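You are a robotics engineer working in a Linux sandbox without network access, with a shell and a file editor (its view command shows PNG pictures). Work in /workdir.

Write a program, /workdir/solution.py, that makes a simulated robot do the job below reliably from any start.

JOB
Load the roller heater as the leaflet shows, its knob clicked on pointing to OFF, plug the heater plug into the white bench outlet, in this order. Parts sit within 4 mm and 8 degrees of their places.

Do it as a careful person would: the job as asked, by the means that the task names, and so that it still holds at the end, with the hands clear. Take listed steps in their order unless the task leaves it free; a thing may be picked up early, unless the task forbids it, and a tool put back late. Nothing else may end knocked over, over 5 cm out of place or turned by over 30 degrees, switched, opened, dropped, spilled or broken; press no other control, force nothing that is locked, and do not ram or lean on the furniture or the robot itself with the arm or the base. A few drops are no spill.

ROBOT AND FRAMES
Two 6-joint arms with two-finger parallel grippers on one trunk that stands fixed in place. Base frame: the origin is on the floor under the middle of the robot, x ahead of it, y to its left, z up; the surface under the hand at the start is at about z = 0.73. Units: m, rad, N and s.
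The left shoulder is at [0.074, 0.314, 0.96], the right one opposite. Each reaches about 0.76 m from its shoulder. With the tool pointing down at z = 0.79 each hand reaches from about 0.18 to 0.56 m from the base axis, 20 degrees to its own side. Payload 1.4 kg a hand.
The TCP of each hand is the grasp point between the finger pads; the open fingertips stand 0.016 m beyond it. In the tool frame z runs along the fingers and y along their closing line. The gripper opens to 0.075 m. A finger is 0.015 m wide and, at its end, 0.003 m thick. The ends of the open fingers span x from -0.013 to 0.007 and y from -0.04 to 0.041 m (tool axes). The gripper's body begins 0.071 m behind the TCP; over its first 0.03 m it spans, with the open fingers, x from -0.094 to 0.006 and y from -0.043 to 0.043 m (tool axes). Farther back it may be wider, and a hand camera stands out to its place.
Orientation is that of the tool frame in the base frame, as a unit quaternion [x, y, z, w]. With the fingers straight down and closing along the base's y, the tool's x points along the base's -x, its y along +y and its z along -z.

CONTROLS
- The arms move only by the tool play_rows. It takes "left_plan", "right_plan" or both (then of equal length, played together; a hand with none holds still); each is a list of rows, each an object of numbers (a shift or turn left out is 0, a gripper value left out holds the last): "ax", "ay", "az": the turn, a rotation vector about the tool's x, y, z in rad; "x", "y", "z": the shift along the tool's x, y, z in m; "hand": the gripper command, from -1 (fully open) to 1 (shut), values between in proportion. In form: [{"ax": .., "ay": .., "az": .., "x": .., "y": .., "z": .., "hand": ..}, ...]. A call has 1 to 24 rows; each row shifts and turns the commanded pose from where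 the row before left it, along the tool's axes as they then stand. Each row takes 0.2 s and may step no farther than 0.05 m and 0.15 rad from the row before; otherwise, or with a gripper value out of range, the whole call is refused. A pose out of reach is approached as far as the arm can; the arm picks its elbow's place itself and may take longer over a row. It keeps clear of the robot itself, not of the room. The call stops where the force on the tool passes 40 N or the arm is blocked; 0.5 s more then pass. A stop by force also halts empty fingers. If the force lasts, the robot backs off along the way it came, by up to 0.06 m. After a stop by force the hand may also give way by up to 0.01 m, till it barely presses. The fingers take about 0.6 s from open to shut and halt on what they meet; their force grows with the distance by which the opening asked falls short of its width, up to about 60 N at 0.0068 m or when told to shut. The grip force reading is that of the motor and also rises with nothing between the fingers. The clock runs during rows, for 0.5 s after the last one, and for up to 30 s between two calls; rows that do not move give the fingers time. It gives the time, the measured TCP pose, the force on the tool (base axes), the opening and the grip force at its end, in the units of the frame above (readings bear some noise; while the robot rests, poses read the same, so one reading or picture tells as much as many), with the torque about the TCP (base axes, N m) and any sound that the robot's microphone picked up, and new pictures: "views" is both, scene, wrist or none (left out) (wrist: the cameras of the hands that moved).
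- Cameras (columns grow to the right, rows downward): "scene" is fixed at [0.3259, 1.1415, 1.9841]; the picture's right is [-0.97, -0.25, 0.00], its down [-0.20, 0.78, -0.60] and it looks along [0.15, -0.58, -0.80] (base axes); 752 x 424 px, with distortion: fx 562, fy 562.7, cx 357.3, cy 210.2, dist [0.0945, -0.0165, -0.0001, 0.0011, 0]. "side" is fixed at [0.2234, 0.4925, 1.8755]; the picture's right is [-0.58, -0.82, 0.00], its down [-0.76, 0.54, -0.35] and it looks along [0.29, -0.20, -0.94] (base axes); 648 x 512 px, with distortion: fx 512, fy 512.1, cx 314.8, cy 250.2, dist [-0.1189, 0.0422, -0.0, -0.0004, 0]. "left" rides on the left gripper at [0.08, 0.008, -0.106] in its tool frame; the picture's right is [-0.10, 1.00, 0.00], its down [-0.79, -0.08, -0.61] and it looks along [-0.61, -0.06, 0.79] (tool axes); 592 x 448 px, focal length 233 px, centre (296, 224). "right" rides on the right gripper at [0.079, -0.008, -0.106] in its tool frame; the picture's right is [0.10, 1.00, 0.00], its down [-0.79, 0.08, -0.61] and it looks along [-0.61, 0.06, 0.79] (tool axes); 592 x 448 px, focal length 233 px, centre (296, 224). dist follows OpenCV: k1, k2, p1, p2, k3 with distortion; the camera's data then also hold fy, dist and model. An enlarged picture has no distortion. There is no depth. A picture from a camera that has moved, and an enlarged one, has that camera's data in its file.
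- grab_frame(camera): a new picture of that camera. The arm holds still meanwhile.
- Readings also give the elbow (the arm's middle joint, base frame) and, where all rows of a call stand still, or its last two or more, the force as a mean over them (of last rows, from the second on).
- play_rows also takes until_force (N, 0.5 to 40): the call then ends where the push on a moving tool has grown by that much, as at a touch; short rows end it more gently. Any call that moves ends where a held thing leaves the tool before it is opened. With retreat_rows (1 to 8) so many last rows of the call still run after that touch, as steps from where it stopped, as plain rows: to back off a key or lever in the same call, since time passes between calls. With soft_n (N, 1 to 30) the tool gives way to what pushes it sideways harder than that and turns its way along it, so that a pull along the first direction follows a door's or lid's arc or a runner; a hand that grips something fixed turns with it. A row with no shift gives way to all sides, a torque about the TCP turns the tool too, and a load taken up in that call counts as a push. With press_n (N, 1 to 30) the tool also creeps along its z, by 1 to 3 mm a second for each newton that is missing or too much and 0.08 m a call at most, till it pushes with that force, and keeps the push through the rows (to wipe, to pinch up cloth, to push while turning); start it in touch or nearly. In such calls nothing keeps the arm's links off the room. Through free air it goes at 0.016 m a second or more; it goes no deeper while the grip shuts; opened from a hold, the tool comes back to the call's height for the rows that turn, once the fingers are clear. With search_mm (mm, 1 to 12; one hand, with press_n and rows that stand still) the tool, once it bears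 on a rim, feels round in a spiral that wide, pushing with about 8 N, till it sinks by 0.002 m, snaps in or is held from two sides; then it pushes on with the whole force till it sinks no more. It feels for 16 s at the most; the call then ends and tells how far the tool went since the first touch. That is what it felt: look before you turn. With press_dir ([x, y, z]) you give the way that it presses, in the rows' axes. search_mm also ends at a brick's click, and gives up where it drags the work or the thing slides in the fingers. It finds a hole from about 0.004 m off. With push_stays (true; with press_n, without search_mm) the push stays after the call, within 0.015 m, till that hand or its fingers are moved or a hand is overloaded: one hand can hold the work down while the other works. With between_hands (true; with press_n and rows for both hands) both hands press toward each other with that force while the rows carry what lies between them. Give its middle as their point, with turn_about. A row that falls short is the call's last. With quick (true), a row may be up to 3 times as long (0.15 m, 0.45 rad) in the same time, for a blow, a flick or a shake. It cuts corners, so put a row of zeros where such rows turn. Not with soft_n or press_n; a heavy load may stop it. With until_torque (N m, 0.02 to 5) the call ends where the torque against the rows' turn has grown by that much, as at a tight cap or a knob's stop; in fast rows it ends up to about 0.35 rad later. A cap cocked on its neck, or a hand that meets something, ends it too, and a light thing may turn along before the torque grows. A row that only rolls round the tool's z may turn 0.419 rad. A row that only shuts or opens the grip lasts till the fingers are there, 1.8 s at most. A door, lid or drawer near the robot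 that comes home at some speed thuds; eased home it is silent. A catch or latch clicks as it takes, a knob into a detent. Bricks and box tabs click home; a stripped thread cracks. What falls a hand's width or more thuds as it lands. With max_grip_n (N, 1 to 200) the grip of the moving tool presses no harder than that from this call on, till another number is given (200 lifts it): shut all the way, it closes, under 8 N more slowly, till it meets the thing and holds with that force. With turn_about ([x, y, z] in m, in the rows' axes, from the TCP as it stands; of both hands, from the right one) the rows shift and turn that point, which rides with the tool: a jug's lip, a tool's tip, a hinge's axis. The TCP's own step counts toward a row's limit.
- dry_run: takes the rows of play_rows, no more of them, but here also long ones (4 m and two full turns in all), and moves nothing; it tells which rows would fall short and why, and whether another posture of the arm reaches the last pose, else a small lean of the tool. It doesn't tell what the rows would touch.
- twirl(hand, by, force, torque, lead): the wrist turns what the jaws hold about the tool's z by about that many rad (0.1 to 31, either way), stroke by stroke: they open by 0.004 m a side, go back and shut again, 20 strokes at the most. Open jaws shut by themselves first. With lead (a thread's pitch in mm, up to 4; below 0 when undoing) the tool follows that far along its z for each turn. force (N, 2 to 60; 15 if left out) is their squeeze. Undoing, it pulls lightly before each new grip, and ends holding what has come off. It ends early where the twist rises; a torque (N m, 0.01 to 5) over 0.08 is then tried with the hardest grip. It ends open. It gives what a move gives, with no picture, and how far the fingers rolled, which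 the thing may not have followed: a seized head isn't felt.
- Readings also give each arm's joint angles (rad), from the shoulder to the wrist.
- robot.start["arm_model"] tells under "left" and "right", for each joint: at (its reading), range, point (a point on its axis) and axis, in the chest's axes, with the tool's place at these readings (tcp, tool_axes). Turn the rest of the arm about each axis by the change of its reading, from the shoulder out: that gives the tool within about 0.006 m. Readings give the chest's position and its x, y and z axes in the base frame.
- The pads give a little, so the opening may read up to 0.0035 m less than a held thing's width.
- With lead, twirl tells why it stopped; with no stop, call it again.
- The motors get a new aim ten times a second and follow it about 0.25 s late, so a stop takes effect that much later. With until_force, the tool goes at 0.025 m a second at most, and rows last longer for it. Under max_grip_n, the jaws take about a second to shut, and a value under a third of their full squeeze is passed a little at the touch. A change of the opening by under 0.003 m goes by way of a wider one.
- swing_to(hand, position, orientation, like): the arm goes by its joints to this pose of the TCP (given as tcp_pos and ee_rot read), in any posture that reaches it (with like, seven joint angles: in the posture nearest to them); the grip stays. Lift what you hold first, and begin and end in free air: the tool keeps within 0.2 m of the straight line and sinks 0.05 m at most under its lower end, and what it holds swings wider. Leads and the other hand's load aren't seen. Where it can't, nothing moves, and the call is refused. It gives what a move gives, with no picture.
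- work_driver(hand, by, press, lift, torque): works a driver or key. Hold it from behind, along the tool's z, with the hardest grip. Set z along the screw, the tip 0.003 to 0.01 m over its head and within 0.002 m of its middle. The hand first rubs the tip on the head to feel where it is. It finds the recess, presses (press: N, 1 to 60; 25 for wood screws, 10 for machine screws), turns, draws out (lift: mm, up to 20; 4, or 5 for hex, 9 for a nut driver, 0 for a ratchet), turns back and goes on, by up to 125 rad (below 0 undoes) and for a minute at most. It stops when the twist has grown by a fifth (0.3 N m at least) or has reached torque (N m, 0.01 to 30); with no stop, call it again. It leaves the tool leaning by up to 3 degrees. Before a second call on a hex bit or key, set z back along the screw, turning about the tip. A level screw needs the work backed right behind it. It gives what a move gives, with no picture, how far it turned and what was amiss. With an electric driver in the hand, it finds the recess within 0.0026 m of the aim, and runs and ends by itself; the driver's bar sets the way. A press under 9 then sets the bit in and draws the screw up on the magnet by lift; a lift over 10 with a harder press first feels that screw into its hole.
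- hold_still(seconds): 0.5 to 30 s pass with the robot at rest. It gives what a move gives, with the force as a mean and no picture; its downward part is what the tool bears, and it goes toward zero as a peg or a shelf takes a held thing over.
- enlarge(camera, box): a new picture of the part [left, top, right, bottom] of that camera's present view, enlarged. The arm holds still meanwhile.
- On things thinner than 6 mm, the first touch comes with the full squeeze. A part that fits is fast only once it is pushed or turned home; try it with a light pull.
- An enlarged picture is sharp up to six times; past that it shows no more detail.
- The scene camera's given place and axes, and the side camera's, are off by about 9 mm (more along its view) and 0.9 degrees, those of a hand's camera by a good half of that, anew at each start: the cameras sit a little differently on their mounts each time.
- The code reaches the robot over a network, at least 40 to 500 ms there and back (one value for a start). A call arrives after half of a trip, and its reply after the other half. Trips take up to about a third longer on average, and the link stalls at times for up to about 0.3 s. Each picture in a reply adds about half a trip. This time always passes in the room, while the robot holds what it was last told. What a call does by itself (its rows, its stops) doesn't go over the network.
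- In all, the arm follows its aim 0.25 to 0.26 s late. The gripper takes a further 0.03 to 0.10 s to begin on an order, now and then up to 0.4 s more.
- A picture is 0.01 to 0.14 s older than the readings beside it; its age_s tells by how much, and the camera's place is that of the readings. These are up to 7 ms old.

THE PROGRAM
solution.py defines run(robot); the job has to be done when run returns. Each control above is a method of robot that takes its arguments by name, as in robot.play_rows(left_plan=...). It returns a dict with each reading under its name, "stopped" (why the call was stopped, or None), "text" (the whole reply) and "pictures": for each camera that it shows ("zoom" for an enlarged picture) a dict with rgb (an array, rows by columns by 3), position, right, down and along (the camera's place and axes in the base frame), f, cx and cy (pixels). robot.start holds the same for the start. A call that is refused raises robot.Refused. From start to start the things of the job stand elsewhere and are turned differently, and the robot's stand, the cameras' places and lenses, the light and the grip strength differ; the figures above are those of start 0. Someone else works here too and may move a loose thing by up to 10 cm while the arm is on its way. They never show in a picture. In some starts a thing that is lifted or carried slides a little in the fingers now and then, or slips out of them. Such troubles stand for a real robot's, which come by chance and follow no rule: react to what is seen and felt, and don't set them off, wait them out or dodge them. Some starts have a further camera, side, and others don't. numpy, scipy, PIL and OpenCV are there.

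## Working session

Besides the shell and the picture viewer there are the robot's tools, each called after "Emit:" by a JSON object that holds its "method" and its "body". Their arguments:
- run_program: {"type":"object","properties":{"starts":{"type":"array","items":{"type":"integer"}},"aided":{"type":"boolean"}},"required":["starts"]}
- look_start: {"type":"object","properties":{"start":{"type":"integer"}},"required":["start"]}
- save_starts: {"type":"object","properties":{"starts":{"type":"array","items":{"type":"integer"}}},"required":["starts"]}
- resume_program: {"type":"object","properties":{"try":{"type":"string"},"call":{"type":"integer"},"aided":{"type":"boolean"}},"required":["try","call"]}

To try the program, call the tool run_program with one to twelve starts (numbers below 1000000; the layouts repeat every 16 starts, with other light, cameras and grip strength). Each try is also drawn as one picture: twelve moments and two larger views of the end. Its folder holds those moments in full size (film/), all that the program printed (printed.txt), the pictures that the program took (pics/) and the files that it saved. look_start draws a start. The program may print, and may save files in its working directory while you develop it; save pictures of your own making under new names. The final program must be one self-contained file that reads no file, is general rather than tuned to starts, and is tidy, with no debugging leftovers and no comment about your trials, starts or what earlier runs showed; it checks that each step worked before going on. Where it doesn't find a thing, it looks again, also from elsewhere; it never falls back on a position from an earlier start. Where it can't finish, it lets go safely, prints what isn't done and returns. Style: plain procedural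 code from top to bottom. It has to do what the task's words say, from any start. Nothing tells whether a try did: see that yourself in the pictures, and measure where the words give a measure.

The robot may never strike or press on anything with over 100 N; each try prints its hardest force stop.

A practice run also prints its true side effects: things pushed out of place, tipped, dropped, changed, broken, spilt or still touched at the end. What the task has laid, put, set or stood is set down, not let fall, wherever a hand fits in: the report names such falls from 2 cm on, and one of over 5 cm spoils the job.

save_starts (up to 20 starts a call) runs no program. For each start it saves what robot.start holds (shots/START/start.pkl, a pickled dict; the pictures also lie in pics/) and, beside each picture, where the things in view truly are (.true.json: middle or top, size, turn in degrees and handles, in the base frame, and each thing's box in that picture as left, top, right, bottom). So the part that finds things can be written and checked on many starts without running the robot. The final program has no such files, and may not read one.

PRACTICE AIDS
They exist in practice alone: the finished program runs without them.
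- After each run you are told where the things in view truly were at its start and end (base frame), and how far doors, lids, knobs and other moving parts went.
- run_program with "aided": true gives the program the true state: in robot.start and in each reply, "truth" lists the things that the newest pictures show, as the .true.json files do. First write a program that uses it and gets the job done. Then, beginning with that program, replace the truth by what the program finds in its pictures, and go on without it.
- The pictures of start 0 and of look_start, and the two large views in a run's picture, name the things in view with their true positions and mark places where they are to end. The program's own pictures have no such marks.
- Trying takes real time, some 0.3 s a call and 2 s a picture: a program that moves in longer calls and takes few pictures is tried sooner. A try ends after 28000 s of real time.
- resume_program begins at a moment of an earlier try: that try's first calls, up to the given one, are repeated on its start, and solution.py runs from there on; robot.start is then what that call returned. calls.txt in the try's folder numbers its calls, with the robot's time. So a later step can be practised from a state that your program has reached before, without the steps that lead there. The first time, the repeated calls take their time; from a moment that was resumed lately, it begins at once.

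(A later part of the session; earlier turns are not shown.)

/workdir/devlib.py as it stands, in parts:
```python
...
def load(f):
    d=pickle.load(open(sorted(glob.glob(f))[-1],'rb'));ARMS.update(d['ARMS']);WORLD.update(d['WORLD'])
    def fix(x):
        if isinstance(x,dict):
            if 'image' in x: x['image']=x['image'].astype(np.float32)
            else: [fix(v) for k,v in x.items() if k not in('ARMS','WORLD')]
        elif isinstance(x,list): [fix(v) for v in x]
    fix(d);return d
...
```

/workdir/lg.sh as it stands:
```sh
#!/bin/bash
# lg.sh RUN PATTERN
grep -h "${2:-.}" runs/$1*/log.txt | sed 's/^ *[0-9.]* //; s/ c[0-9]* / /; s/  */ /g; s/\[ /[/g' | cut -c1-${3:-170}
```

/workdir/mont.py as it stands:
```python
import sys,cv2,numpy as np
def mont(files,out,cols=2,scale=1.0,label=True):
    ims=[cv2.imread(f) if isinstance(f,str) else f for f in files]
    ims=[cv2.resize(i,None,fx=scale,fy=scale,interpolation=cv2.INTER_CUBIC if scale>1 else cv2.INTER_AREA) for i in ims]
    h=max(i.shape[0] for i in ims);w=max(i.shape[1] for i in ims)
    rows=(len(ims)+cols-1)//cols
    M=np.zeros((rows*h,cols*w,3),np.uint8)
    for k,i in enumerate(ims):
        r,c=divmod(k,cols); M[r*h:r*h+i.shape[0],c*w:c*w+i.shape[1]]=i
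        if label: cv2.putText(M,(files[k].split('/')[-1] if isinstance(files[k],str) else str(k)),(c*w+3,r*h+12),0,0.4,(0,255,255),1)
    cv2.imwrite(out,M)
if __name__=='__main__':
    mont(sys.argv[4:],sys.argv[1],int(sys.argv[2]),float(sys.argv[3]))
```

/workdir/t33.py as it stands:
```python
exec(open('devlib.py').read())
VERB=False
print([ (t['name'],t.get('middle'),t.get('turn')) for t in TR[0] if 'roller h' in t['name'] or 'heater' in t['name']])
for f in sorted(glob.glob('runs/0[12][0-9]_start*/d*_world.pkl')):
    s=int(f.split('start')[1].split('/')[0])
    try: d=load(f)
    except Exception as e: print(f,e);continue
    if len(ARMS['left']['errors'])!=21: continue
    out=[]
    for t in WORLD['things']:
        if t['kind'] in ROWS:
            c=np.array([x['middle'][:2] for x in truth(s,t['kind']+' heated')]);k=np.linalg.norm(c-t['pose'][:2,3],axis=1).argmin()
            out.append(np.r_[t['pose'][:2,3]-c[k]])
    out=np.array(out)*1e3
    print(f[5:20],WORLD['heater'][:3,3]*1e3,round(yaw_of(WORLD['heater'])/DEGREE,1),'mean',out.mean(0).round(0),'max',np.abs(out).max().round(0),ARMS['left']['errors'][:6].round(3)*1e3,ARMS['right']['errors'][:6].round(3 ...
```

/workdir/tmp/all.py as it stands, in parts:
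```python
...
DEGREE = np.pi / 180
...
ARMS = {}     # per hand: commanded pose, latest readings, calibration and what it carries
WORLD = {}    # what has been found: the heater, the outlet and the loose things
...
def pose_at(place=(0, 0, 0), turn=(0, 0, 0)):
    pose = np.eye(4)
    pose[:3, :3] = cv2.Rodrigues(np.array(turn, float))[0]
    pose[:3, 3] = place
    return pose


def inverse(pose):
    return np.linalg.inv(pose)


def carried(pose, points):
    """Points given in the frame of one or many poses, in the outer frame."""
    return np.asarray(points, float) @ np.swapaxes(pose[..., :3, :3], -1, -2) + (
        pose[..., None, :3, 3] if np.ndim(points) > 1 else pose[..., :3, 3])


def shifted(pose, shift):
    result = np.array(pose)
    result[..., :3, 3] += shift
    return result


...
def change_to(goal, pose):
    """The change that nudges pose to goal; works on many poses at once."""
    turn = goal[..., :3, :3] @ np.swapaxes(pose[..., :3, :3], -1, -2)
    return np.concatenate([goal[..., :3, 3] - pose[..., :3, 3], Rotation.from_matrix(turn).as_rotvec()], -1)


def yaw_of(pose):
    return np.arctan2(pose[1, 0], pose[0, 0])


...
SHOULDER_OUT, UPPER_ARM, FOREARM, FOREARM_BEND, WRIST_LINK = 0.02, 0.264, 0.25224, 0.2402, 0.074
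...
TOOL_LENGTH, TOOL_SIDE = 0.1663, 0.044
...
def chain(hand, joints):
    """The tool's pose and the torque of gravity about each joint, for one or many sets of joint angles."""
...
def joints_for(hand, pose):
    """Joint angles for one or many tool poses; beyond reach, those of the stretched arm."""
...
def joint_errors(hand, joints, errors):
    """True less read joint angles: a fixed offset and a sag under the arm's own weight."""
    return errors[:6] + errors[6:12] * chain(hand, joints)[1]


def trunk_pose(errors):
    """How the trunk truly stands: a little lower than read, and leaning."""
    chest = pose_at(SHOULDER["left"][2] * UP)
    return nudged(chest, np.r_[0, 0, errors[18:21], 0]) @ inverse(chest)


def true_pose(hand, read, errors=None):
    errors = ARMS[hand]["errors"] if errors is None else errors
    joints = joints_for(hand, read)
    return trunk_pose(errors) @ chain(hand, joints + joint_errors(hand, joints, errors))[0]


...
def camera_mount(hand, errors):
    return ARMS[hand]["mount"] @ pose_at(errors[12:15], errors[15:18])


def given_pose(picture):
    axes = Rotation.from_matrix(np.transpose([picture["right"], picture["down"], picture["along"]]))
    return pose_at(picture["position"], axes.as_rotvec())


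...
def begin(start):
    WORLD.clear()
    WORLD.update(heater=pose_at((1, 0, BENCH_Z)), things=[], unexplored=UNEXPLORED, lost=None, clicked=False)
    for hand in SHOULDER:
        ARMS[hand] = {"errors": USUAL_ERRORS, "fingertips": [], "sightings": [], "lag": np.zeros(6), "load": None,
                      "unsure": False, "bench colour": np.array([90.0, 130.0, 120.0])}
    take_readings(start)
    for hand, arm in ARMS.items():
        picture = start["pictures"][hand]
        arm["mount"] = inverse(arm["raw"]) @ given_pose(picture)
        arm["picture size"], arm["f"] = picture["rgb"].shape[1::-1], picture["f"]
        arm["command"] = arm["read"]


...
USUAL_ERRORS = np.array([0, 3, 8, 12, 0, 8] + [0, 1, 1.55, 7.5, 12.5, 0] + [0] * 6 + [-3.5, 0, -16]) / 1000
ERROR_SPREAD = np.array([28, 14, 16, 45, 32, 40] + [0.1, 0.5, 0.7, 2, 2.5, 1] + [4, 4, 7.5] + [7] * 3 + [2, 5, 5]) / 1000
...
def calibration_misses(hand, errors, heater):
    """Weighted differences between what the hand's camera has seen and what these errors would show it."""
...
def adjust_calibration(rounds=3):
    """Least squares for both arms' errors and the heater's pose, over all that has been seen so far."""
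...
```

```bash
cd /workdir && sed -i "s/x\['middle'\]/x['centre']/" t33.py && python t33.py
```

```text
[]
013_start0/d008 [620.23  288.207 729.802] -13.2 mean [ 14. -20.] max 31.0 [-62.  13.  31. -63.  21.  14.] [-47.   8.  11.  36. -24.  -7.]
013_start11/d00 [598.126 240.004 729.833] -11.0 mean [ 1. -6.] max 7.0 [ -3.  -2.   7. -12. -27.  24.] [ -6.   0.   7.  12.  -9. -73.]
013_start13/d00 [510.473 329.599 729.946] -8.9 mean [-7.  8.] max 16.0 [ 17.   5.  -1.  51.  25. -22.] [ 29.  -3.   3.  -7. -18.  62.]/workdir/t33.py:15: RuntimeWarning: Mean of empty slice.
  print(f[5:20],WORLD['heater'][:3,3]*1e3,round(yaw_of(WORLD['heater'])/DEGREE,1),'mean',out.mean(0).round(0),'max',np.abs(out).max().round(0),ARMS['left']['errors'][:6].round(3)*1e3,ARMS['right']['errors'][:6].round(3)*1e3)
numpy/_core/_methods.py:144: RuntimeWarning: invalid value encountered in scalar divide
  ret = ret.dtype.type(ret / rcount)
Traceback (most recent call last):
  File "/workdir/t33.py", line 15, in <module>
    print(f[5:20],WORLD['heater'][:3,3]*1e3,round(yaw_of(WORLD['heater'])/DEGREE,1),'mean',out.mean(0).round(0),'max',np.abs(out).max().round(0),ARMS['left']['errors'][:6].round(3)*1e3,ARMS['right']['errors'][:6].round(3)*1e3)
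                                                                                                                      ~~~~~~~~~~~~~~~^^
ValueError: zero-size array to reduction operation maximum which has no identity
```

```bash
cd /workdir && sed -i "s/    out=np.array(out)\*1e3/    out=np.array(out)*1e3\n    if not len(out): continue/; s/f\[5:20\]/f.split('\/')[1]/" t33.py && python t33.py
```

```text
[]
013_start0 [620.23  288.207 729.802] -13.2 mean [ 14. -20.] max 31.0 [-62.  13.  31. -63.  21.  14.] [-47.   8.  11.  36. -24.  -7.]
013_start11 [598.126 240.004 729.833] -11.0 mean [ 1. -6.] max 7.0 [ -3.  -2.   7. -12. -27.  24.] [ -6.   0.   7.  12.  -9. -73.]
013_start13 [510.473 329.599 729.946] -8.9 mean [-7.  8.] max 16.0 [ 17.   5.  -1.  51.  25. -22.] [ 29.  -3.   3.  -7. -18.  62.]
016_start13 [509.952 330.025 729.882] -8.9 mean [-7.  8.] max 17.0 [ 18.   1.  -4.  50.  26. -22.] [ 29.  -2.   4.  -7. -17.  61.]
016_start2 [595.053 247.963 729.269] -10.5 mean [-0.  1.] max 2.0 [ 3.  3.  2. -3. -9. 46.] [-1.  8.  8.  7. -6. 31.]
016_start9 [558.12  282.676 729.716] -10.4 mean [-2.  1.] max 3.0 [ -1.   1.   3.   6.   4. -11.] [-9.  8.  7. 15. 22. -7.]
018_start0 [620.111 288.108 729.78 ] -13.2 mean [ 14. -20.] max 31.0 [-62.  13.  30. -65.  21.  13.] [-48.  10.  11.  34. -24.  -9.]
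018_start14 [597.325 242.512 729.427] -11.0 mean [-11.  33.] max 456.0 [-20.  -2.   1. -16.  27.  14.] [-22.  12.   3.  16.  23.  -5.]
018_start4 [597.077 308.485 730.017] -11.4 mean [-5. -7.] max 12.0 [ -5.  -0.  -1. -13. -41.  63.] [-23.  17.  17.  60.  -1.  -3.]
018_start8 [587.529 314.053 730.645] -10.8 mean [-10.  -3.] max 15.0 [ -1.   1.  13.  40. -17.  12.] [-20.  22.  26.  92.  18. -39.]
019_start13 [510.392 329.897 729.915] -8.9 mean [-6.  7.] max 16.0 [ 18.   4.  -1.  52.  25. -22.] [ 29.  -4.   4.  -6. -18.  62.]
019_start14 [597.553 242.904 729.322] -11.1 mean [-1. -3.] max 6.0 [-19.  -0.   1. -18.  28.  14.] [-21.  14.   4.  15.  22.  -2.]
019_start5 [551.966 307.899 729.828] -7.6 mean [ 4. 19.] max 33.0 [44. 10.  4. 33. 12. 35.] [ 39.   7.  13. -73.  17.  21.]
019_start9 [557.876 283.242 729.576] -10.3 mean [-2.  1.] max 2.0 [  1.   2.   3.   5.   4. -10.] [-10.  10.  10.  18.  23.  -7.]
020_start1 [594.67 377.91 730.06] -11.3 mean [-6. -8.] max 13.0 [-15.  -9.  -5.  -5.  -3. -64.] [-33.  12.  17.  85.  26. -68.]
020_start13 [510.564 329.324 730.056] -8.9 mean [-7.  7.] max 16.0 [ 17.   2.  -1.  52.  25. -21.] [ 28.  -6.   1.  -7. -19.  62.]
020_start14 [597.327 242.573 729.367] -11.0 mean [-1. -3.] max 7.0 [-20.  -2.   3. -16.  27.  13.] [-21.  12.   4.  17.  21.  -4.]
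020_start6 [591.854 245.474 729.748] -10.5 mean [-5. -1.] max 7.0 [ 12.   0.  -2.   8. -36.   0.] [-4. 10. 10. 32. -9. -1.]
022_start1 [595.214 378.981 729.966] -11.3 mean [-5. -8.] max 13.0 [-13.  -8.  -4.  -6.  -2. -63.] [-32.  19.  26.  89.  26. -68.]
022_start13 [510.441 329.693 729.941] -9.0 mean [-7.  8.] max 16.0 [ 17.   2.  -1.  52.  26. -21.] [ 28.  -3.   5.  -5. -18.  63.]
022_start6 [591.895 244.348 729.97 ] -10.5 mean [-5. -3.] max 9.0 [ 10.   2.  -1.   8. -38.  -2.] [-6.  6.  5. 30. -8. -4.]
022_start9 [558.224 282.689 729.62 ] -10.4 mean [-2.  0.] max 3.0 [-1.  0.  4.  6.  5. -9.] [-9.  8.  7. 14. 22. -8.]
027_start206 [597.414 242.35  729.418] -11.1 mean [-1. -3.] max 7.0 [-20.  -4.   2. -17.  29.  15.] [-21.  10.   2.  17.  21.  -3.]
027_start208 [620.244 288.134 729.727] -13.2 mean [ 14. -20.] max 32.0 [-62.  14.  31. -64.  20.  15.] [-48.   8.  12.  37. -21. -12.]
027_start210 [594.866 247.228 729.255] -10.6 mean [-0. -0.] max 2.0 [ 1.  2.  3. -2. -7. 44.] [-3.  4.  0.  3. -3. 30.]
027_start214 [591.506 244.02  729.982] -10.6 mean [-5. -2.] max 7.0 [  9.  -4.  -2.   7. -38.  -1.] [ -4.   6.   8.  32. -11.  -1.]
```

```bash
cd /workdir && cat > t34.py <<'EOF'
exec(open('devlib.py').read())
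VERB=False
d=load('runs/027_start208/d*_world.pkl')
def rep():
    for h in ARMS:
        m=calibration_misses(h,ARMS[h]['errors'],WORLD['heater']);n=len(ARMS[h]['sightings'])
        print(h,'prior',(m[:21]**2).sum().round(1),'tips',(m[21:25]**2).sum().round(1),'sight',(m[25:].reshape(-1,6)**2).sum(1).round(1));print('   ',(ARMS[h]['errors']*1e3).round(1))
    print(WORLD['heater'][:3,3],yaw_of(WORLD['heater'])/DEGREE)
rep()
WORLD['heater']=pose_at((.5948,.318,.73),(0,0,-10.5*DEGREE))
HEATER_SPREAD=np.array([1e-5,1e-5,1e-5,1e-5,1e-5,1e-5])
adjust_calibration(8);rep()
for s in ARMS['left']['sightings']: print(joints_for('left',s[0]).round(2))
EOF
python t34.py
```

```text
left prior 16.2 tips 0.6 sight [ 16.1 200.7  14.7   8.8  23.2  16.5  17.3  28.3  10.8]
    [-61.9  13.6  30.9 -64.3  19.6  14.7   0.    0.9   0.5   6.7  12.8   0.    5.5  -2.2   4.2   2.6   1.6   2.3  -3.    1.2 -13.8]
right prior 6.4 tips 0.3 sight [2.9 3.2 1.2 1.9 1.7]
    [-48.2   7.5  12.3  36.9 -20.9 -12.1   0.    0.7   1.5   7.8  13.3   0.   -3.8  -1.3   3.2  -1.9  -1.7   1.5  -3.    1.2 -13.8]
[0.62  0.288 0.73 ] -13.246861079131707
left prior 71.6 tips 6.5 sight [  11.1 1221.3  658.1  296.6  219.   213.7  580.3  157.    74.9]
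    [ -9.6 -68.  -40.3 -54.1  20.7  20.7   0.    3.1   2.1   4.5  17.7   0.    5.   -4.4   3.1 -13.8   4.8   4.5  -1.7  -2.9 -13.4]
right prior 13.2 tips 5.9 sight [12.8  5.7 11.1 15.6  3.3]
    [ -0.   26.9  29.1  36.4 -20.7  -8.9   0.    0.1   1.1   8.    9.6   0.   -4.   -1.3   4.3  -0.9  -0.3   1.4  -1.7  -2.9 -13.4]
[0.595 0.318 0.73 ] -10.499996877572453
[-0.02  0.48  1.9   1.2   0.   -0.02]
[-0.07  0.98  2.66  1.41  0.17 -0.48]
[-0.09  0.98  2.52  1.36  0.34 -1.1 ]
[-0.31  0.43  1.4   0.53  0.34 -0.12]
[-0.03  0.91  2.3   0.97 -0.01 -0.02]
[ 0.22  0.5   1.46  0.48 -0.35  0.03]
[ 0.04  0.95  2.42  1.36 -0.26  1.05]
[ 0.2   0.57  2.33  1.4  -0.28  0.15]
[-0.03  0.15  0.86 -0.03 -0.01 -0.03]
```

```bash
cd /workdir && ls runs/027_start208 | head -30; ls runs/027_start208/film | head -3; cat > t35.py <<'EOF'
exec(open('devlib.py').read())
from scipy.optimize import least_squares
VERB=False
H={0:(.5948,.318),14:(.595,.247),6:(.595,.247),2:(.595,.247)}
base=dict(UPPER_ARM=UPPER_ARM,FOREARM=FOREARM,WRIST_LINK=WRIST_LINK,TOOL_LENGTH=TOOL_LENGTH,SHOULDER_OUT=SHOULDER_OUT)
def tp(hand,reads,e,x):
    globals().update(base)
    j=joints_for(hand,reads);q=j+joint_errors(hand,j,e)
    q=q+x.get('gain',np.zeros(6))*j+x.get('sin',np.zeros(6))*np.sin(2*j)+x.get('cos',np.zeros(6))*np.cos(2*j)
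    for k,v in zip(base,x.get('len',np.zeros(5))): globals()[k]=base[k]+v
    p=trunk_pose(e)@chain(hand,q)[0];globals().update(base)
    return shifted(p,np.r_[x.get('xy',np.zeros(2)),0])
sig={'gain':(6,.02),'sin':(6,.02),'cos':(6,.02),'len':(5,.005),'xy':(2,.03)}
for f,s in (('027_start208',0),('018_start0',0),('027_start206',14),('027_start214',6),('027_start210',2)):
    d=load(f'runs/{f}/d*_world.pkl');h='left';arm=ARMS[h]
    heater=pose_at((*H[s],.73),(0,0,-10.5*DEGREE))
    reads,cams,seen,W=(np.array(p) for p in zip(*arm['sightings']))
    for ex in ([],['xy'],['gain'],['len'],['sin','cos'],['xy','gain']):
        def un(p):
            x={};i=21
            for k in ex: x[k]=p[i:i+sig[k][0]]*sig[k][1];i+=sig[k][0]
            return USUAL_ERRORS+p[:21]*ERROR_SPREAD,x
        def res(p):
            e,x=un(p);m=camera_mount(h,e);r=[p]
            for tips,di in arm['fingertips']:
                l=carried(inverse(m),tips);r.append((l[:,:2]/l[:,2:]-di).ravel()/.001)
            r.append((W@change_to(cams@inverse(tp(h,reads,e,x)@m)@heater,seen)[:,:,None]).ravel());return np.concatenate(r)
        n=21+sum(sig[k][0] for k in ex);r=least_squares(res,np.zeros(n));e,x=un(r.x)
        print(f,ex,'prior',(r.x**2).sum().round(),'sight',(r.fun[-6*len(reads):].reshape(-1,6)**2).sum(1).round(),(e[:6]*1e3).round(),{k:(v*1e3).round() for k,v in x.items()})
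EOF
python t35.py
```

```text
calls.txt
d0085_survey.pkl
d0085_world.pkl
d0089_hover.pkl
d0096_load.pkl
d0106_sits.pkl
d0106_state.pkl
d0109_hover.pkl
d0116_load.pkl
d0125_sits.pkl
d0125_state.pkl
d0128_hover.pkl
d0134_load.pkl
d0143_sits.pkl
d0143_state.pkl
d0147_hover.pkl
d0152_search.pkl
d0157_hover.pkl
d0162_search.pkl
d0167_hover.pkl
d0172_search.pkl
d0177_hover.pkl
d0182_search.pkl
d0187_hover.pkl
d0192_search.pkl
d0197_hover.pkl
d0202_search.pkl
d0207_hover.pkl
d0212_search.pkl
d0217_hover.pkl
00_0s.png
01_25s.png
02_54s.png
027_start208 [] prior 395.0 sight [ 64. 362. 226.  70.  98.  61. 181. 149.  82.] [ -10. -155.  -43.  -31.   21.   23.] {}
027_start208 ['xy'] prior 26.0 sight [ 18. 124.  11.  13.  32.  21.  22.  29.  13.] [-18.  20.  33. -63.  16.  13.] {'xy': array([-27.,   6.])}
027_start208 ['gain'] prior 172.0 sight [ 45. 245. 137.  57.  99.  85.  77. 102.  46.] [ -10. -101.   -7.    5.   19.   20.] {'gain': array([  2.,  33., -29., -35., -39.,   5.])}
027_start208 ['len'] prior 75.0 sight [  0. 122.  30.  15.  57.   8.  12.  33.  20.] [ -9.  23.  43. -62.  21.  19.] {'len': array([ -3.,  -1.,   4., -12., -23.])}
027_start208 ['sin', 'cos'] prior 188.0 sight [ 80. 191. 154.  44.  87.  64.  83.  93.  77.] [ -28. -106.  -46.  -24.   36.   20.] {'sin': array([  2.,  37.,  -6.,   8., -18.,   7.]), 'cos': array([ 19., -19., -13.,   6., -16.,   1.])}
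027_start208 ['xy', 'gain'] prior 32.0 sight [ 13. 115.  15.   4.  28.   5.  21.  26.  11.] [-18.  29.  38. -56.  18.  13.] {'xy': array([-28.,   5.]), 'gain': array([-15.,  11.,   5.,   1.,  -8.,   0.])}
018_start0 [] prior 415.0 sight [ 74. 427. 190.  52.  75.  52. 160. 182.  88.] [ -10. -151.  -40.  -22.   22.   22.] {}
018_start0 ['xy'] prior 33.0 sight [ 28. 173.  14.  16.  27.  13.  19.  26.  13.] [-17.  18.  34. -58.  17.  13.] {'xy': array([-27.,   5.])}
018_start0 ['gain'] prior 187.0 sight [ 43. 315. 121.  48.  81.  62.  78. 136.  51.] [-10. -99.  -7.   8.  21.  19.] {'gain': array([  5.,  32., -31., -35., -36.,   7.])}
018_start0 ['len'] prior 76.0 sight [  2. 168.  36.  13.  60.   3.   7.  24.  14.] [-10.  22.  45. -56.  23.  18.] {'len': array([ -4.,  -2.,   2., -13., -21.])}
018_start0 ['sin', 'cos'] prior 254.0 sight [ 21. 189. 101.  65.  63.  52.  58.  80.  43.] [ -15. -138.  -43.   -7.   32.   17.] {'sin': array([  5.,  77.,   4., -10., -15.,   8.]), 'cos': array([  4.,  -2., -20.,  16.,  -9.,   2.])}
018_start0 ['xy', 'gain'] prior 38.0 sight [ 20. 161.  22.   3.  26.   5.  19.  24.  11.] [-18.  27.  38. -54.  19.  13.] {'xy': array([-27.,   5.]), 'gain': array([-13.,  10.,   1.,  -0.,  -9.,   1.])}
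027_start206 [] prior 16.0 sight [7. 1. 4. 2. 5. 4. 2. 3. 2.] [-12. -24.  -6. -13.  28.  13.] {}
027_start206 ['xy'] prior 9.0 sight [6. 2. 3. 1. 2. 3. 3. 3. 2.] [ -8.  -7.   2. -17.  29.  16.] {'xy': array([-3., -2.])}
027_start206 ['gain'] prior 9.0 sight [3. 2. 3. 3. 4. 5. 2. 1. 2.] [-13. -15.  -3. -10.  28.  13.] {'gain': array([ -3.,   1.,  -2.,  -3., -15.,  -1.])}
027_start206 ['len'] prior 8.0 sight [6. 2. 1. 1. 3. 3. 2. 2. 2.] [-12.  -7.   3. -14.  29.  12.] {'len': array([ 0.,  0.,  2., -4., -3.])}
027_start206 ['sin', 'cos'] prior 9.0 sight [2. 2. 3. 3. 3. 4. 1. 1. 2.] [-14. -13.  -4.  -9.  29.  13.] {'sin': array([-2.,  2.,  1., -1., -8., -0.]), 'cos': array([ 1., -2.,  1.,  2., -1.,  0.])}
027_start206 ['xy', 'gain'] prior 8.0 sight [2. 2. 1. 0. 2. 3. 2. 2. 2.] [ -9.  -4.   2. -14.  29.  15.] {'xy': array([-3., -2.]), 'gain': array([ -5.,  -0.,   0.,  -0., -12.,  -1.])}
027_start214 [] prior 8.0 sight [ 3.  3.  8.  9.  4.  8.  7.  1. 10.] [ 15.  17.   6.   3. -38.   3.] {}
027_start214 ['xy'] prior 4.0 sight [2. 2. 3. 1. 5. 3. 5. 0. 1.] [  7.  -1.  -2.   7. -39.  -4.] {'xy': array([4., 4.])}
027_start214 ['gain'] prior 4.0 sight [4. 2. 5. 7. 4. 6. 5. 1. 9.] [ 14.  12.   6.   6. -37.   3.] {'gain': array([-6., -3.,  3.,  1., -3., -1.])}
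027_start214 ['len'] prior 4.0 sight [2. 2. 6. 6. 3. 7. 7. 2. 8.] [ 15.   1.  -3.   3. -38.   3.] {'len': array([-1.,  1., -1.,  1.,  2.])}
027_start214 ['sin', 'cos'] prior 5.0 sight [2. 3. 5. 6. 3. 3. 5. 1. 9.] [ 15.  13.   9.   5. -41.   3.] {'sin': array([-4., -2., -3.,  1., -2., -2.]), 'cos': array([-1.,  2., -0., -1.,  5., -1.])}
027_start214 ['xy', 'gain'] prior 4.0 sight [2. 1. 2. 1. 4. 3. 3. 0. 2.] [  6.   4.  -0.   9. -39.  -4.] {'xy': array([3., 4.]), 'gain': array([-5., -1.,  1.,  0., -7., -1.])}
027_start210 [] prior 7.0 sight [4. 1. 4. 1. 1. 2. 6. 4. 2.] [ 1.  3.  3. -1. -8. 43.] {}
027_start210 ['xy'] prior 7.0 sight [4. 1. 4. 1. 1. 2. 6. 4. 1.] [-1.  1.  2. -1. -8. 42.] {'xy': array([0., 1.])}
027_start210 ['gain'] prior 6.0 sight [1. 2. 2. 0. 1. 3. 3. 4. 1.] [-0.  6.  2.  1. -8. 43.] {'gain': array([ -4.,  -0.,   2.,   1., -10.,  -1.])}
027_start210 ['len'] prior 5.0 sight [3. 1. 3. 3. 1. 2. 4. 5. 2.] [ 1.  3.  3.  0. -8. 43.] {'len': array([ 0.,  0.,  1., -2.,  0.])}
027_start210 ['sin', 'cos'] prior 5.0 sight [1. 1. 3. 0. 1. 3. 4. 4. 1.] [ 1.  4.  5.  2. -9. 42.] {'sin': array([-2.,  2., -2., -0., -6., -1.]), 'cos': array([-1.,  1., -0., -1.,  2.,  0.])}
027_start210 ['xy', 'gain'] prior 6.0 sight [2. 2. 2. 0. 1. 3. 3. 4. 1.] [-2.  4.  1.  1. -8. 41.] {'xy': array([1., 1.]), 'gain': array([ -4.,   0.,   1.,   0., -11.,  -1.])}
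```

```bash
cd /workdir && python - <<'EOF'
s=open('t35.py').read()
s=s.replace("    for k,v in zip(base","    q=q+x.get('play',np.zeros(6))*np.tanh(chain(hand,j)[1]/.03)+x.get('comp',np.zeros(6))*chain(hand,j)[1]+x.get('off',np.zeros(6))\n    for k,v in zip(base")
s=s.replace("p=trunk_pose(e)@","p=trunk_pose(e+np.r_[np.zeros(18),x.get('trunk',np.zeros(3))])@")
s=s.replace("sig={","sig={'play':(6,.02),'comp':(6,.01),'off':(6,.1),'trunk':(3,.03),'cam':(6,.02),")
s=s.replace("m=camera_mount(h,e);","m=camera_mount(h,e+np.r_[np.zeros(12),x.get('cam',np.zeros(6)),0,0,0]);")
s=s.replace("([],['xy'],['gain'],['len'],['sin','cos'],['xy','gain'])","(['play'],['comp'],['off'],['trunk'],['cam'],['play','xy'],['play','comp','off','trunk'])")
s=s.replace(",('018_start0',0),('027_start206',14),('027_start214',6),('027_start210',2)",",")
s+="""
    print(chain(h,joints_for(h,reads))[1].round(2))
    print((change_to(cams@inverse(true_pose(h,reads)@camera_mount(h,arm['errors']))@WORLD['heater'],seen)*1e3).round(1))
"""
open('t36.py','w').write(s)
EOF
python t36.py; python - <<'EOF'
import pickle
for s in (0,2,14):
    d=pickle.load(open(f'/workdir/shots/{s}/start.pkl','rb'));print(d['arm_model']['left'][0] if isinstance(d['arm_model']['left'],list) else str(d['arm_model']['left'])[:900], d['chest position'])
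EOF
```

```text
027_start208 ['play'] prior 248.0 sight [ 63. 372. 215.  65.  94.  83. 140. 128.  87.] [-10. -47. -15. -23.  19.  22.] {'play': array([  -0., -102.,   35.,   -7.,   10.,    0.])}
027_start208 ['comp'] prior 254.0 sight [ 55. 307. 220.  59.  87.  75. 131. 164.  70.] [ -10. -154.  -95.  -34.   19.   22.] {'comp': array([  0.,   7., -10.,   0.,  53.,   0.])}
027_start208 ['off'] prior 291.0 sight [ 69. 353. 210.  74.  97.  60. 166. 155.  82.] [-1. -0.  7.  4.  2. 10.] {'off': array([  -9., -169.,  -57.,  -37.,   19.,   13.])}
027_start208 ['trunk'] prior 331.0 sight [ 66. 340. 209.  71.  93.  60. 176. 166.  90.] [ -10. -167.  -40.  -28.   20.   23.] {'trunk': array([-12.,  -1.,  41.])}
027_start208 ['cam'] prior 390.0 sight [ 64. 362. 226.  69.  97.  62. 183. 148.  82.] [ -10. -154.  -43.  -31.   21.   23.] {'cam': array([ 5., -4.,  1., -9.,  6.,  2.])}
027_start208 ['play', 'xy'] prior 24.0 sight [ 18. 121.  10.  13.  33.  21.  24.  28.  14.] [-18.  10.  19. -51.  16.  13.] {'play': array([ -0.,  14., -17., -12.,  -1.,  -0.]), 'xy': array([-27.,   6.])}
027_start208 ['play', 'comp', 'off', 'trunk'] prior 18.0 sight [ 63. 246. 179.  67.  79.  78. 106. 220.  84.] [-1. -0.  5.  4.  2. 10.] {'play': array([ 0., -7.,  5., -2.,  7.,  0.]), 'comp': array([  0.,   7., -16.,   5.,  11.,   0.]), 'off': array([  -9., -178., -131.,  -38.,   16.,   11.]), 'trunk': array([-15.,   2.,  25.])}
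[[ 0.    9.17 -5.4   0.36 -0.    0.  ]
 [ 0.   11.98 -5.18  0.41 -0.11  0.  ]
 [ 0.   12.01 -5.24  0.29 -0.21  0.  ]
 [ 0.    8.82 -5.44  0.68 -0.19 -0.  ]
 [ 0.   12.16 -5.72  0.66  0.    0.  ]
 [ 0.    9.37 -5.44  0.72  0.2   0.  ]
 [ 0.   11.83 -5.19  0.17  0.16 -0.  ]
 [ 0.    9.59 -5.17  0.55  0.17  0.  ]
 [ 0.    6.4  -5.19  1.07  0.01 -0.  ]]
[[ 1.5 -0.4  0.3 -0.8  1.7 -0.3]
 [-5.   0.1 -3.4 -0.   7.4 -0.5]
 [-1.2  0.5 -0.1  1.6 -3.2  0.4]
 [ 0.4  0.4  0.1 -3.9  1.5  0. ]
 [ 1.4 -0.7  1.  -0.9 -6.4  1. ]
 [-0.3 -0.8 -0.4  3.5  3.7 -2.6]
 [-0.8  1.2  0.6  3.3  5.7 -1. ]
 [ 2.1  0.1 -0.1  3.1  2.4  0.1]
 [-0.6 -0.3 -0.7 -3.9 -0.  -2.2]]
{'at': [-0.79884, 0.05411, 0.0, 1.74149, 1.36694, 1.57359, -0.79325], 'range': [[-2.58309, 3.01942], [-1.53589, 2.05949], [0.0, 0.0], [0.03491, 3.05433], [-1.53589, 1.53589], [0.03491, 3.10669], [-2.05949, 2.05949]], 'point': [[0.06, 0.3, -0.0409], [0.074, 0.3143, 0.0], [0.074, 0.3143, 0.0], [0.0839, 0.3245, 0.2636], [0.2598, 0.5053, 0.2675], [0.2863, 0.5325, 0.1927], [0.2581, 0.5037, 0.1582]], 'axis': [[0.0, 0.0, -1.0], [-0.7166, 0.6975, 0.0], [0.0, 0.0, 0.0], [-0.7166, 0.6975, 0.0], [-0.7166, 0.6975, 0.0], [0.6973, 0.7164, -0.021], [0.0167, 0.0131, 0.9998]], 'slides': [False, False, False, False, False, False, False], 'tcp': [0.212, 0.5018, 0.028], 'tool_axes': [[-0.9998, -0.0056, 0.0168], [-0.0058, 0.9999, -0.013], [-0.0167, -0.0131, -0.9998]]} [-0.0002, 0.0001, 0.9601]
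{'at': [0.57858, 0.34278, 0.0, 1.39993, 1.39242, 1.57743, 0.57823], 'range': [[-2.58309, 3.01942], [-1.53589, 2.05949], [0.0, 0.0], [0.03491, 3.05433], [-1.53589, 1.53589], [0.03491, 3.10669], [-2.05949, 2.05949]], 'point': [[0.06, 0.3, -0.0409], [0.0767, 0.289, 0.0], [0.0767, 0.289, 0.0], [0.151, 0.2405, 0.2486], [0.3617, 0.1029, 0.2659], [0.3952, 0.0811, 0.1921], [0.3625, 0.1028, 0.1566]], 'axis': [[0.0, 0.0, -1.0], [0.5468, 0.8373, 0.0], [0.0, 0.0, 0.0], [0.5468, 0.8373, 0.0], [0.5468, 0.8373, 0.0], [0.8373, -0.5468, 0.0065], [-0.0091, -0.002, 1.0]], 'slides': [False, False, False, False, False, False, False], 'tcp': [0.3197, 0.103, 0.0252], 'tool_axes': [[-1.0, 0.0003, -0.0091], [0.0002, 1.0, 0.002], [0.0091, 0.002, -1.0]]} [-0.0001, -0.0001, 0.9601]
{'at': [-0.625, 0.08255, 0.0, 1.53938, 1.5043, 1.58371, -0.62238], 'range': [[-2.58309, 3.01942], [-1.53589, 2.05949], [0.0, 0.0], [0.03491, 3.05433], [-1.53589, 1.53589], [0.03491, 3.10669], [-2.05949, 2.05949]], 'point': [[0.06, 0.3, -0.0409], [0.0762, 0.3117, 0.0], [0.0762, 0.3117, 0.0], [0.0939, 0.3244, 0.2631], [0.2948, 0.4694, 0.3105], [0.3277, 0.4932, 0.2371], [0.2959, 0.4708, 0.2012]], 'axis': [[0.0, 0.0, -1.0], [-0.5851, 0.811, 0.0], [0.0, 0.0, 0.0], [-0.5851, 0.811, 0.0], [-0.5851, 0.811, 0.0], [0.8109, 0.585, 0.0153], [-0.0048, -0.0195, 0.9998]], 'slides': [False, False, False, False, False, False, False], 'tcp': [0.2525, 0.4732, 0.07], 'tool_axes': [[-1.0, -0.0026, -0.0049], [-0.0027, 0.9998, 0.0195], [0.0048, 0.0195, -0.9998]]} [0.0, -0.0001, 0.9602]
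```

```bash
cd /workdir && ls runs/027_start208/pics | head -24 | tr '\n' ' '; sed -n 8,20p runs/027_start208/calls.txt | cut -c1-150; cat > t37.py <<'EOF'
exec(open('devlib.py').read())
d=load('runs/027_start208/d*_world.pkl');arm=ARMS['left']
J=[json.load(open(f)) for f in sorted(glob.glob('runs/027_start208/pics/*left.json'))]
print(J[1])
for s in arm['sightings']:
    c=s[0]@arm['mount'];j=min(J,key=lambda j:np.linalg.norm(np.array(j['position'])-c[:3,3]))
    print(change_to(given_pose(j),c)*1e3,j.get('age_s'),j['f'])
EOF
python t37.py
```

```text
000_left.json 000_left.png 000_right.json 000_right.png 000_scene.json 000_scene.png 000_side.json 000_side.png 005_zoom.json 005_zoom.png 011_zoom.json 011_zoom.png 014_left.json 014_left.png 018_left.json 018_left.png 022_left.json 022_left.png 026_left.json 026_left.png 030_left.json 030_left.png 033_left.json 033_left.png 8 20.0 s enlarge
9 23.5 s play_rows
10 24.8 s hold_still
11 25.1 s grab_frame
12 28.6 s play_rows
13 29.9 s hold_still
14 30.2 s grab_frame
15 33.6 s play_rows
16 35.0 s hold_still
17 35.4 s grab_frame
18 39.7 s play_rows
19 41.1 s hold_still
20 41.3 s grab_frame
{'position': [0.3624, 0.2977, 1.059], 'right': [0.0906, 0.9958, 0.0168], 'down': [0.6321, -0.0705, 0.7717], 'along': [0.7696, -0.0593, -0.6358], 'f': 233.1, 'cx': 296.0, 'cy': 224.0, 'age_s': 0.039}
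[-0.149  0.225 -0.299  1.961 -0.595  3.251] 0.039 233.1
[-0.954 -1.009 -1.478  2.279  7.472 -1.111] 0.029 233.1
[-0.826 -1.379 -0.677  2.467  1.655  1.054] 0.026 233.1
[-0.413 -0.689 -0.506  1.707 -1.446  0.295] 0.048 233.1
[-0.154  0.564 -0.303  0.812  0.125  0.711] 0.019 233.1
[-0.277  0.486 -0.487  1.905  0.077  1.915] 0.031 233.1
[ 0.853 -1.178 -0.331 -1.088 -1.458 -0.971] 0.029 233.1
[-0.233 -0.006 -0.628  0.607 -0.354  3.928] 0.043 233.1
[-0.122 -0.45  -0.464 -0.359 -1.559  0.771] 0.039 233.1
```

```bash
cd /workdir && cat > t38.py <<'EOF'
exec(open('devlib.py').read())
VERB=False
def rep():
    for h in ARMS:
        m=calibration_misses(h,ARMS[h]['errors'],WORLD['heater']);n=len(ARMS[h]['sightings'])
        print(' ',h,'prior',(m[:21]**2).sum().round(1),'sight',(m[25:].reshape(-1,6)**2).sum(1).round(0),(ARMS[h]['errors'][:6]*1e3).round())
    print(' ',WORLD['heater'][:3,3],yaw_of(WORLD['heater'])/DEGREE)
for r in ('027_start208','018_start0','027_start206','027_start210','019_start5','020_start13','018_start8'):
    d=load(f'runs/{r}/d*_world.pkl');print(r);rep()
    J=[json.load(open(f)) for f in sorted(glob.glob(f'runs/{r}/pics/*.json')) if 'scene' not in f and 'side' not in f]
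    for h,arm in ARMS.items():
        new=[]
        for s in arm['sightings']:
            c=s[0]@arm['mount'];j=min(J,key=lambda j:np.linalg.norm(np.array(j['position'])-c[:3,3]))
            raw=given_pose(j)@inverse(arm['mount']);q=joints_for(h,raw);q0=joints_for(h,s[0]);print('    ',((q-q0)*1e3).round(1)) if r=='027_start208' else 0
            q[0]=q0[0]
            new.append((chain(h,q)[0],)+s[1:])
        arm['sightings']=new
    adjust_calibration(5);rep()
EOF
python t38.py
```

```text
027_start208
  left prior 16.2 sight [ 16. 201.  15.   9.  23.  16.  17.  28.  11.] [-62.  14.  31. -64.  20.  15.]
  right prior 6.4 sight [3. 3. 1. 2. 2.] [-48.   8.  12.  37. -21. -12.]
  [0.62  0.288 0.73 ] -13.246861079131707
     [ 1.  -1.1 -2.7 -2.1  2.4 -1.8]
     [ -2.7  -3.4 -14.8  -3.6   2.1  -1.1]
     [ -3.3  -4.6 -10.8  -3.    3.1  -4.1]
     [-2.5 -0.4 -2.6 -2.5  3.1 -1.7]
     [ 1.1 -1.1 -3.2 -2.   0.6  0.6]
     [ 1.2 -0.2 -2.3 -2.3  2.   0.2]
     [-2.3  3.5  5.9  0.5 -1.  -1.5]
     [ 0.8 -3.9 -9.  -6.4  1.6 -2.8]
     [-1.2 -0.2 -2.5 -3.9  1.1 -1.7]
     [-3.3 -2.6 -4.  -0.8  3.6 -1.3]
     [ 1.5 -3.6 -7.  -3.9  2.7 -1.5]
     [ 1.6 -1.1 -1.7 -1.1  0.1 -1.4]
     [ 1.9 -1.5 -2.6 -1.2 -1.2 -0.4]
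     [-3.  -2.2 -5.1 -4.5  2.4 -1.4]
  left prior 19.0 sight [14. 48.  6.  7. 24. 11. 28. 26.  8.] [-62.  16.  30. -66.  21.  13.]
  right prior 10.3 sight [6. 1. 2. 5. 2.] [-48.  13.  15.  34. -22. -13.]
  [0.62  0.288 0.729] -13.233290464095576
018_start0
  left prior 15.4 sight [ 22. 340.   8.  11.  10.   5.  13.  19.   7.] [-62.  13.  30. -65.  21.  13.]
  right prior 7.6 sight [3. 1. 2. 5. 1.] [-48.  10.  11.  34. -24.  -9.]
  [0.62  0.288 0.73 ] -13.219484713976998
  left prior 15.9 sight [ 14. 144.  21.  10.   6.   3.  17.  23.   9.] [-60.  11.  29. -64.  21.  17.]
  right prior 10.3 sight [ 4. 11.  1.  2.  2.] [-46.  14.  15.  37. -22.  -8.]
  [0.619 0.289 0.73 ] -13.156045892396941
027_start206
  left prior 9.0 sight [7. 2. 2. 2. 2. 3. 4. 3. 1.] [-20.  -4.   2. -17.  29.  15.]
  right prior 5.9 sight [0. 5. 5. 2. 2.] [-21.  10.   2.  17.  21.  -3.]
  [0.597 0.242 0.729] -11.140547289607898
  left prior 9.1 sight [2. 1. 6. 0. 1. 4. 7. 1. 6.] [-20.  -2.   3. -15.  26.  17.]
  right prior 6.3 sight [0. 4. 6. 2. 1.] [-21.  11.   2.  16.  23.  -5.]
  [0.597 0.242 0.729] -11.065957793135158
027_start210
  left prior 6.3 sight [3. 1. 4. 2. 1. 2. 6. 5. 2.] [ 1.  2.  3. -2. -7. 44.]
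  right prior 8.3 sight [5. 5. 2. 6. 4.] [-3.  4.  0.  3. -3. 30.]
  [0.595 0.247 0.729] -10.576471192291276
  left prior 5.5 sight [1. 1. 9. 2. 1. 2. 8. 1. 2.] [ 0.  3.  4. -1. -6. 42.]
  right prior 9.6 sight [ 2.  5.  2. 20.  2.] [-3.  5.  5.  5. -4. 29.]
  [0.595 0.247 0.729] -10.575942890950584
019_start5
  left prior 14.9 sight [ 8.  2.  1.  3. 20.  3. 13.  3.  2.] [44. 10.  4. 33. 12. 35.]
  right prior 10.3 sight [14. 14.  4.  5.  3.] [ 39.   7.  13. -73.  17.  21.]
  [0.552 0.308 0.73 ] -7.5889114366583685
  left prior 13.2 sight [ 3.  1.  3.  4. 12.  2. 14.  2.  3.] [43. 11.  8. 36. 12. 36.]
  right prior 13.0 sight [ 9. 10.  5.  6.  1.] [ 38.   9.  15. -72.  18.  21.]
  [0.552 0.307 0.73 ] -7.571155978572433
020_start13
  left prior 10.0 sight [6. 1. 2. 3. 4. 1. 6. 1. 4.] [ 17.   2.  -1.  52.  25. -21.]
  right prior 9.7 sight [6. 7. 2. 2. 1.] [ 28.  -6.   1.  -7. -19.  62.]
  [0.511 0.329 0.73 ] -8.91250466210787
  left prior 11.3 sight [9. 2. 4. 4. 6. 2. 7. 1. 7.] [ 17.   5.   2.  55.  25. -22.]
  right prior 9.1 sight [13.  3.  3.  2.  2.] [ 28.  -5.   3.  -3. -17.  61.]
  [0.51  0.329 0.73 ] -8.887003106278103
018_start8
  left prior 8.0 sight [ 4.  3.  2.  4. 10.  3.  3.  7.  5.] [ -1.   1.  13.  40. -17.  12.]
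  right prior 18.4 sight [ 5. 19. 11. 11. 37.] [-20.  22.  26.  92.  18. -39.]
  [0.588 0.314 0.731] -10.769086418302345
  left prior 7.2 sight [2. 2. 3. 4. 8. 4. 6. 9. 3.] [ -3.   1.  11.  39. -17.   8.]
  right prior 17.5 sight [ 9. 13.  9.  5. 37.] [-21.  22.  29.  95.  20. -42.]
  [0.588 0.313 0.731] -10.776755020292555
```

```bash
cd /workdir && python - <<'EOF'
s=open('t36.py').read()
s=s.replace("sig={","sig={'scale':(1,.05),'s1':(12,.05),'s3':(12,.03),'s4':(12,.03),'s6':(12,.02),'cross':(9,.03),")
s=s.replace("    for k,v in zip(base","    for n in (1,3,4,6):\n        a=x.get('s%d'%n,np.zeros(12));q=q+a[:6]*np.sin(n*j)+a[6:]*np.cos(n*j)\n    q[:,1:4]+=(j[:,1:4]-[.6,2,1])@x.get('cross',np.zeros(9)).reshape(3,3)\n    for k,v in zip(base",1)
s=s.replace("r.append((W@change_to(cams@inverse(tp(h,reads,e,x)@m)@heater,seen)","rel=inverse(tp(h,reads,e,x)@m)@heater;rel[:,:3,3]*=1+x.get('scale',0)\n            r.append((W@change_to(cams@rel,seen)")
s=s.replace("(['play'],['comp'],['off'],['trunk'],['cam'],['play','xy'],['play','comp','off','trunk'])","(['scale'],['scale','xy'],['s1'],['s3'],['s4'],['s6'],['cross'],['s3','xy'],['s6','xy'])")
s=s[:s.rindex("    print(chain")]
open('t39.py','w').write(s)
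EOF
python t39.py
```

```text
027_start208 ['scale'] prior 357.0 sight [ 96. 362. 242.  34. 113.  54. 187. 157.  77.] [ -10. -144.  -35.  -28.   21.   23.] {'scale': array([13.])}
027_start208 ['scale', 'xy'] prior 27.0 sight [ 16. 122.   9.   9.  34.  19.  24.  26.  16.] [-19.  19.  32. -64.  16.  13.] {'scale': array([-5.]), 'xy': array([-27.,   6.])}
027_start208 ['s1'] prior 148.0 sight [ 48. 220. 145.  64.  87.  97.  69.  92.  54.] [-50. -75. -64. -27.  56.  19.] {'s1': array([  1.,  15.,  18., -23., -39.,   7.,  41., -31.,  22.,  18., -37.,   1.])}
027_start208 ['s3'] prior 147.0 sight [101. 171. 174.  40.  86.  67. 100.  93.  91.] [-21. -97. -44. -32.  32.  19.] {'s3': array([  4.,   4.,  -2.,   0.,  -9.,   5.,  10., -26.,  12.,  -6.,  -8.,   1.])}
027_start208 ['s4'] prior 120.0 sight [101. 168. 164.  61.  86.  92. 101.  82.  74.] [-18. -94. -54. -48.  31.  17.] {'s4': array([  3., -13.,  11., -10.,  -7.,  -1.,   7., -13.,  -5.,  -1.,  -6.,   3.])}
027_start208 ['s6'] prior 162.0 sight [ 74.  97. 134.  39.  87.  87. 117.  43.  84.] [-10. -90. -37. -16.  20.  13.] {'s6': array([  4., -24.,   8.,  -8., -10.,  17.,   2.,   1.,  16.,  -0.,  -0.,   0.])}
027_start208 ['cross'] prior 265.0 sight [ 11. 171. 133.  90.  81.  66.  61.  42.  99.] [-11. -97. -15. -10.  25.  21.] {'cross': array([-22., -93.,  17.,  15.,  10., -35.,  29.,  39.,  25.])}
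027_start208 ['s3', 'xy'] prior 21.0 sight [11. 20.  7. 12.  2. 13.  7. 17.  2.] [-24.  24.  43. -71.  29.  11.] {'s3': array([-5.,  2.,  0., -5., -1., -2.,  6., -0., 11., -7., -7., -0.]), 'xy': array([-28.,   5.])}
027_start208 ['s6', 'xy'] prior 23.0 sight [10.  8.  6.  3.  1.  5.  3. 17.  6.] [-20.  24.  49. -50.  22.   8.] {'s6': array([-6., -4.,  6., -4., -7., -2.,  0.,  0.,  4., -5., -2., -1.]), 'xy': array([-26.,   6.])}
```

```bash
cd /workdir && ./lg.sh 027_start206 '#\(10[1-9]\|11[0-9]\) ' 170; ./lg.sh 020_start14 'behind\|relay\|grip\|approach' | head -12; ./lg.sh 019_start14 'behind\|relay\|grip\|approach' | head -8; ls runs/027_start206/pics | sed -n '60,80p' | tr '\n' ' '
```

```text
#101 behind medium [0.78 0.13 0.73] -5.4749
#101 relay -5.5419 left (array([0.41, 0.3 , 0.73]), array([-0., -0., 1.]))
#101 approach left medium [779.26 134.26 730.46] -5.5419 67.9618
#106 hover 0.9355 [0.92 -0.33 -0.85]
#108 settle left 0 [0.12 -1.58 -2.34 0.7 -4.26 -0.89]
#109 grip 0.1 29.6 [4.64 -0.22 12.04 -2.44 -38.25 -2.28]
#111 behind small [0.59 -0.3 0.73] -0.0322
#111 behind medium [0.78 0.13 0.73] -5.5517
#111 relay -5.5164 left (array([0.41, 0.3 , 0.73]), array([-0., -0., 1.]))
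#111 approach left medium [780.18 133.93 729.62] -5.5164 68.0046
#114 hover 0.0 [-0.03 -0. -0.01]
#114 behind small [0.59 -0.3 0.73] -0.0322
#114 load_part large -0.9088
#114 approach left large [443.35 250.49 729.8 ] -0.9088 37.9641
#118 hover 0.9839 [0.25 -0.35 0.08]
#101 behind medium [0.78 0.13 0.73] -5.489
#101 relay -5.5299 left (array([0.4 , 0.3 , 0.73]), array([-0., -0., 1.]))
#101 approach left medium [779.76 134.16 730.41] -5.5299 67.9719
#101 behind small [0.59 -0.3 0.73] -0.0322
#101 approach left large [443.23 250.04 730. ] -0.9084 37.9553
#107 grip 37.0 37.4 [0.39 0.79 2.47 2.48 -4.27 5.8 ]
#118 approach left large [399.17 66.48 730.35] -1.5348 37.9676
#125 grip 35.9 37.4 [-0.61 0.17 0.25 0.95 3.46 -0.69]
#136 approach left large [447.68 -91.48 730.48] -1.6429 42.0352
#143 grip 36.9 37.4 [-0.41 0.31 0.61 -0.11 -0.24 -0.4 ]
#155 approach left large [478.54 -177.64 730.67] -1.7174 46.0031
#162 grip 35.6 37.4 [-0.08 -0.35 0.32 -2.88 -3.12 1.74]
#101 behind medium [0.78 0.13 0.73] -inf
#101 relay -inf None None
#101 behind small [0.6 -0.3 0.73] -0.0322
#101 approach left large [443.25 249.97 729.92] -0.9084 37.9613
#107 grip 37.0 37.4 [0.79 1.34 1.02 4.22 -1.19 4.15]
#118 approach left large [398.68 67. 730.13] -1.5356 37.9597
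#124 grip 35.4 37.4 [0.85 -0.3 1.38 -3.61 -4.56 2.78]
#137 approach left large [447.9 -89.91 730.39] -1.6414 41.9978
104_right.png 108_right.json 108_right.png 113_left.json 113_left.png 117_left.json 117_left.png 120_left.json 120_left.png 124_left.json 124_left.png 127_left.json 127_left.png 133_left.json 133_left.png 143_left.json 143_left.png 148_left.json 148_left.png 154_zoom.json 154_zoom.png 
```

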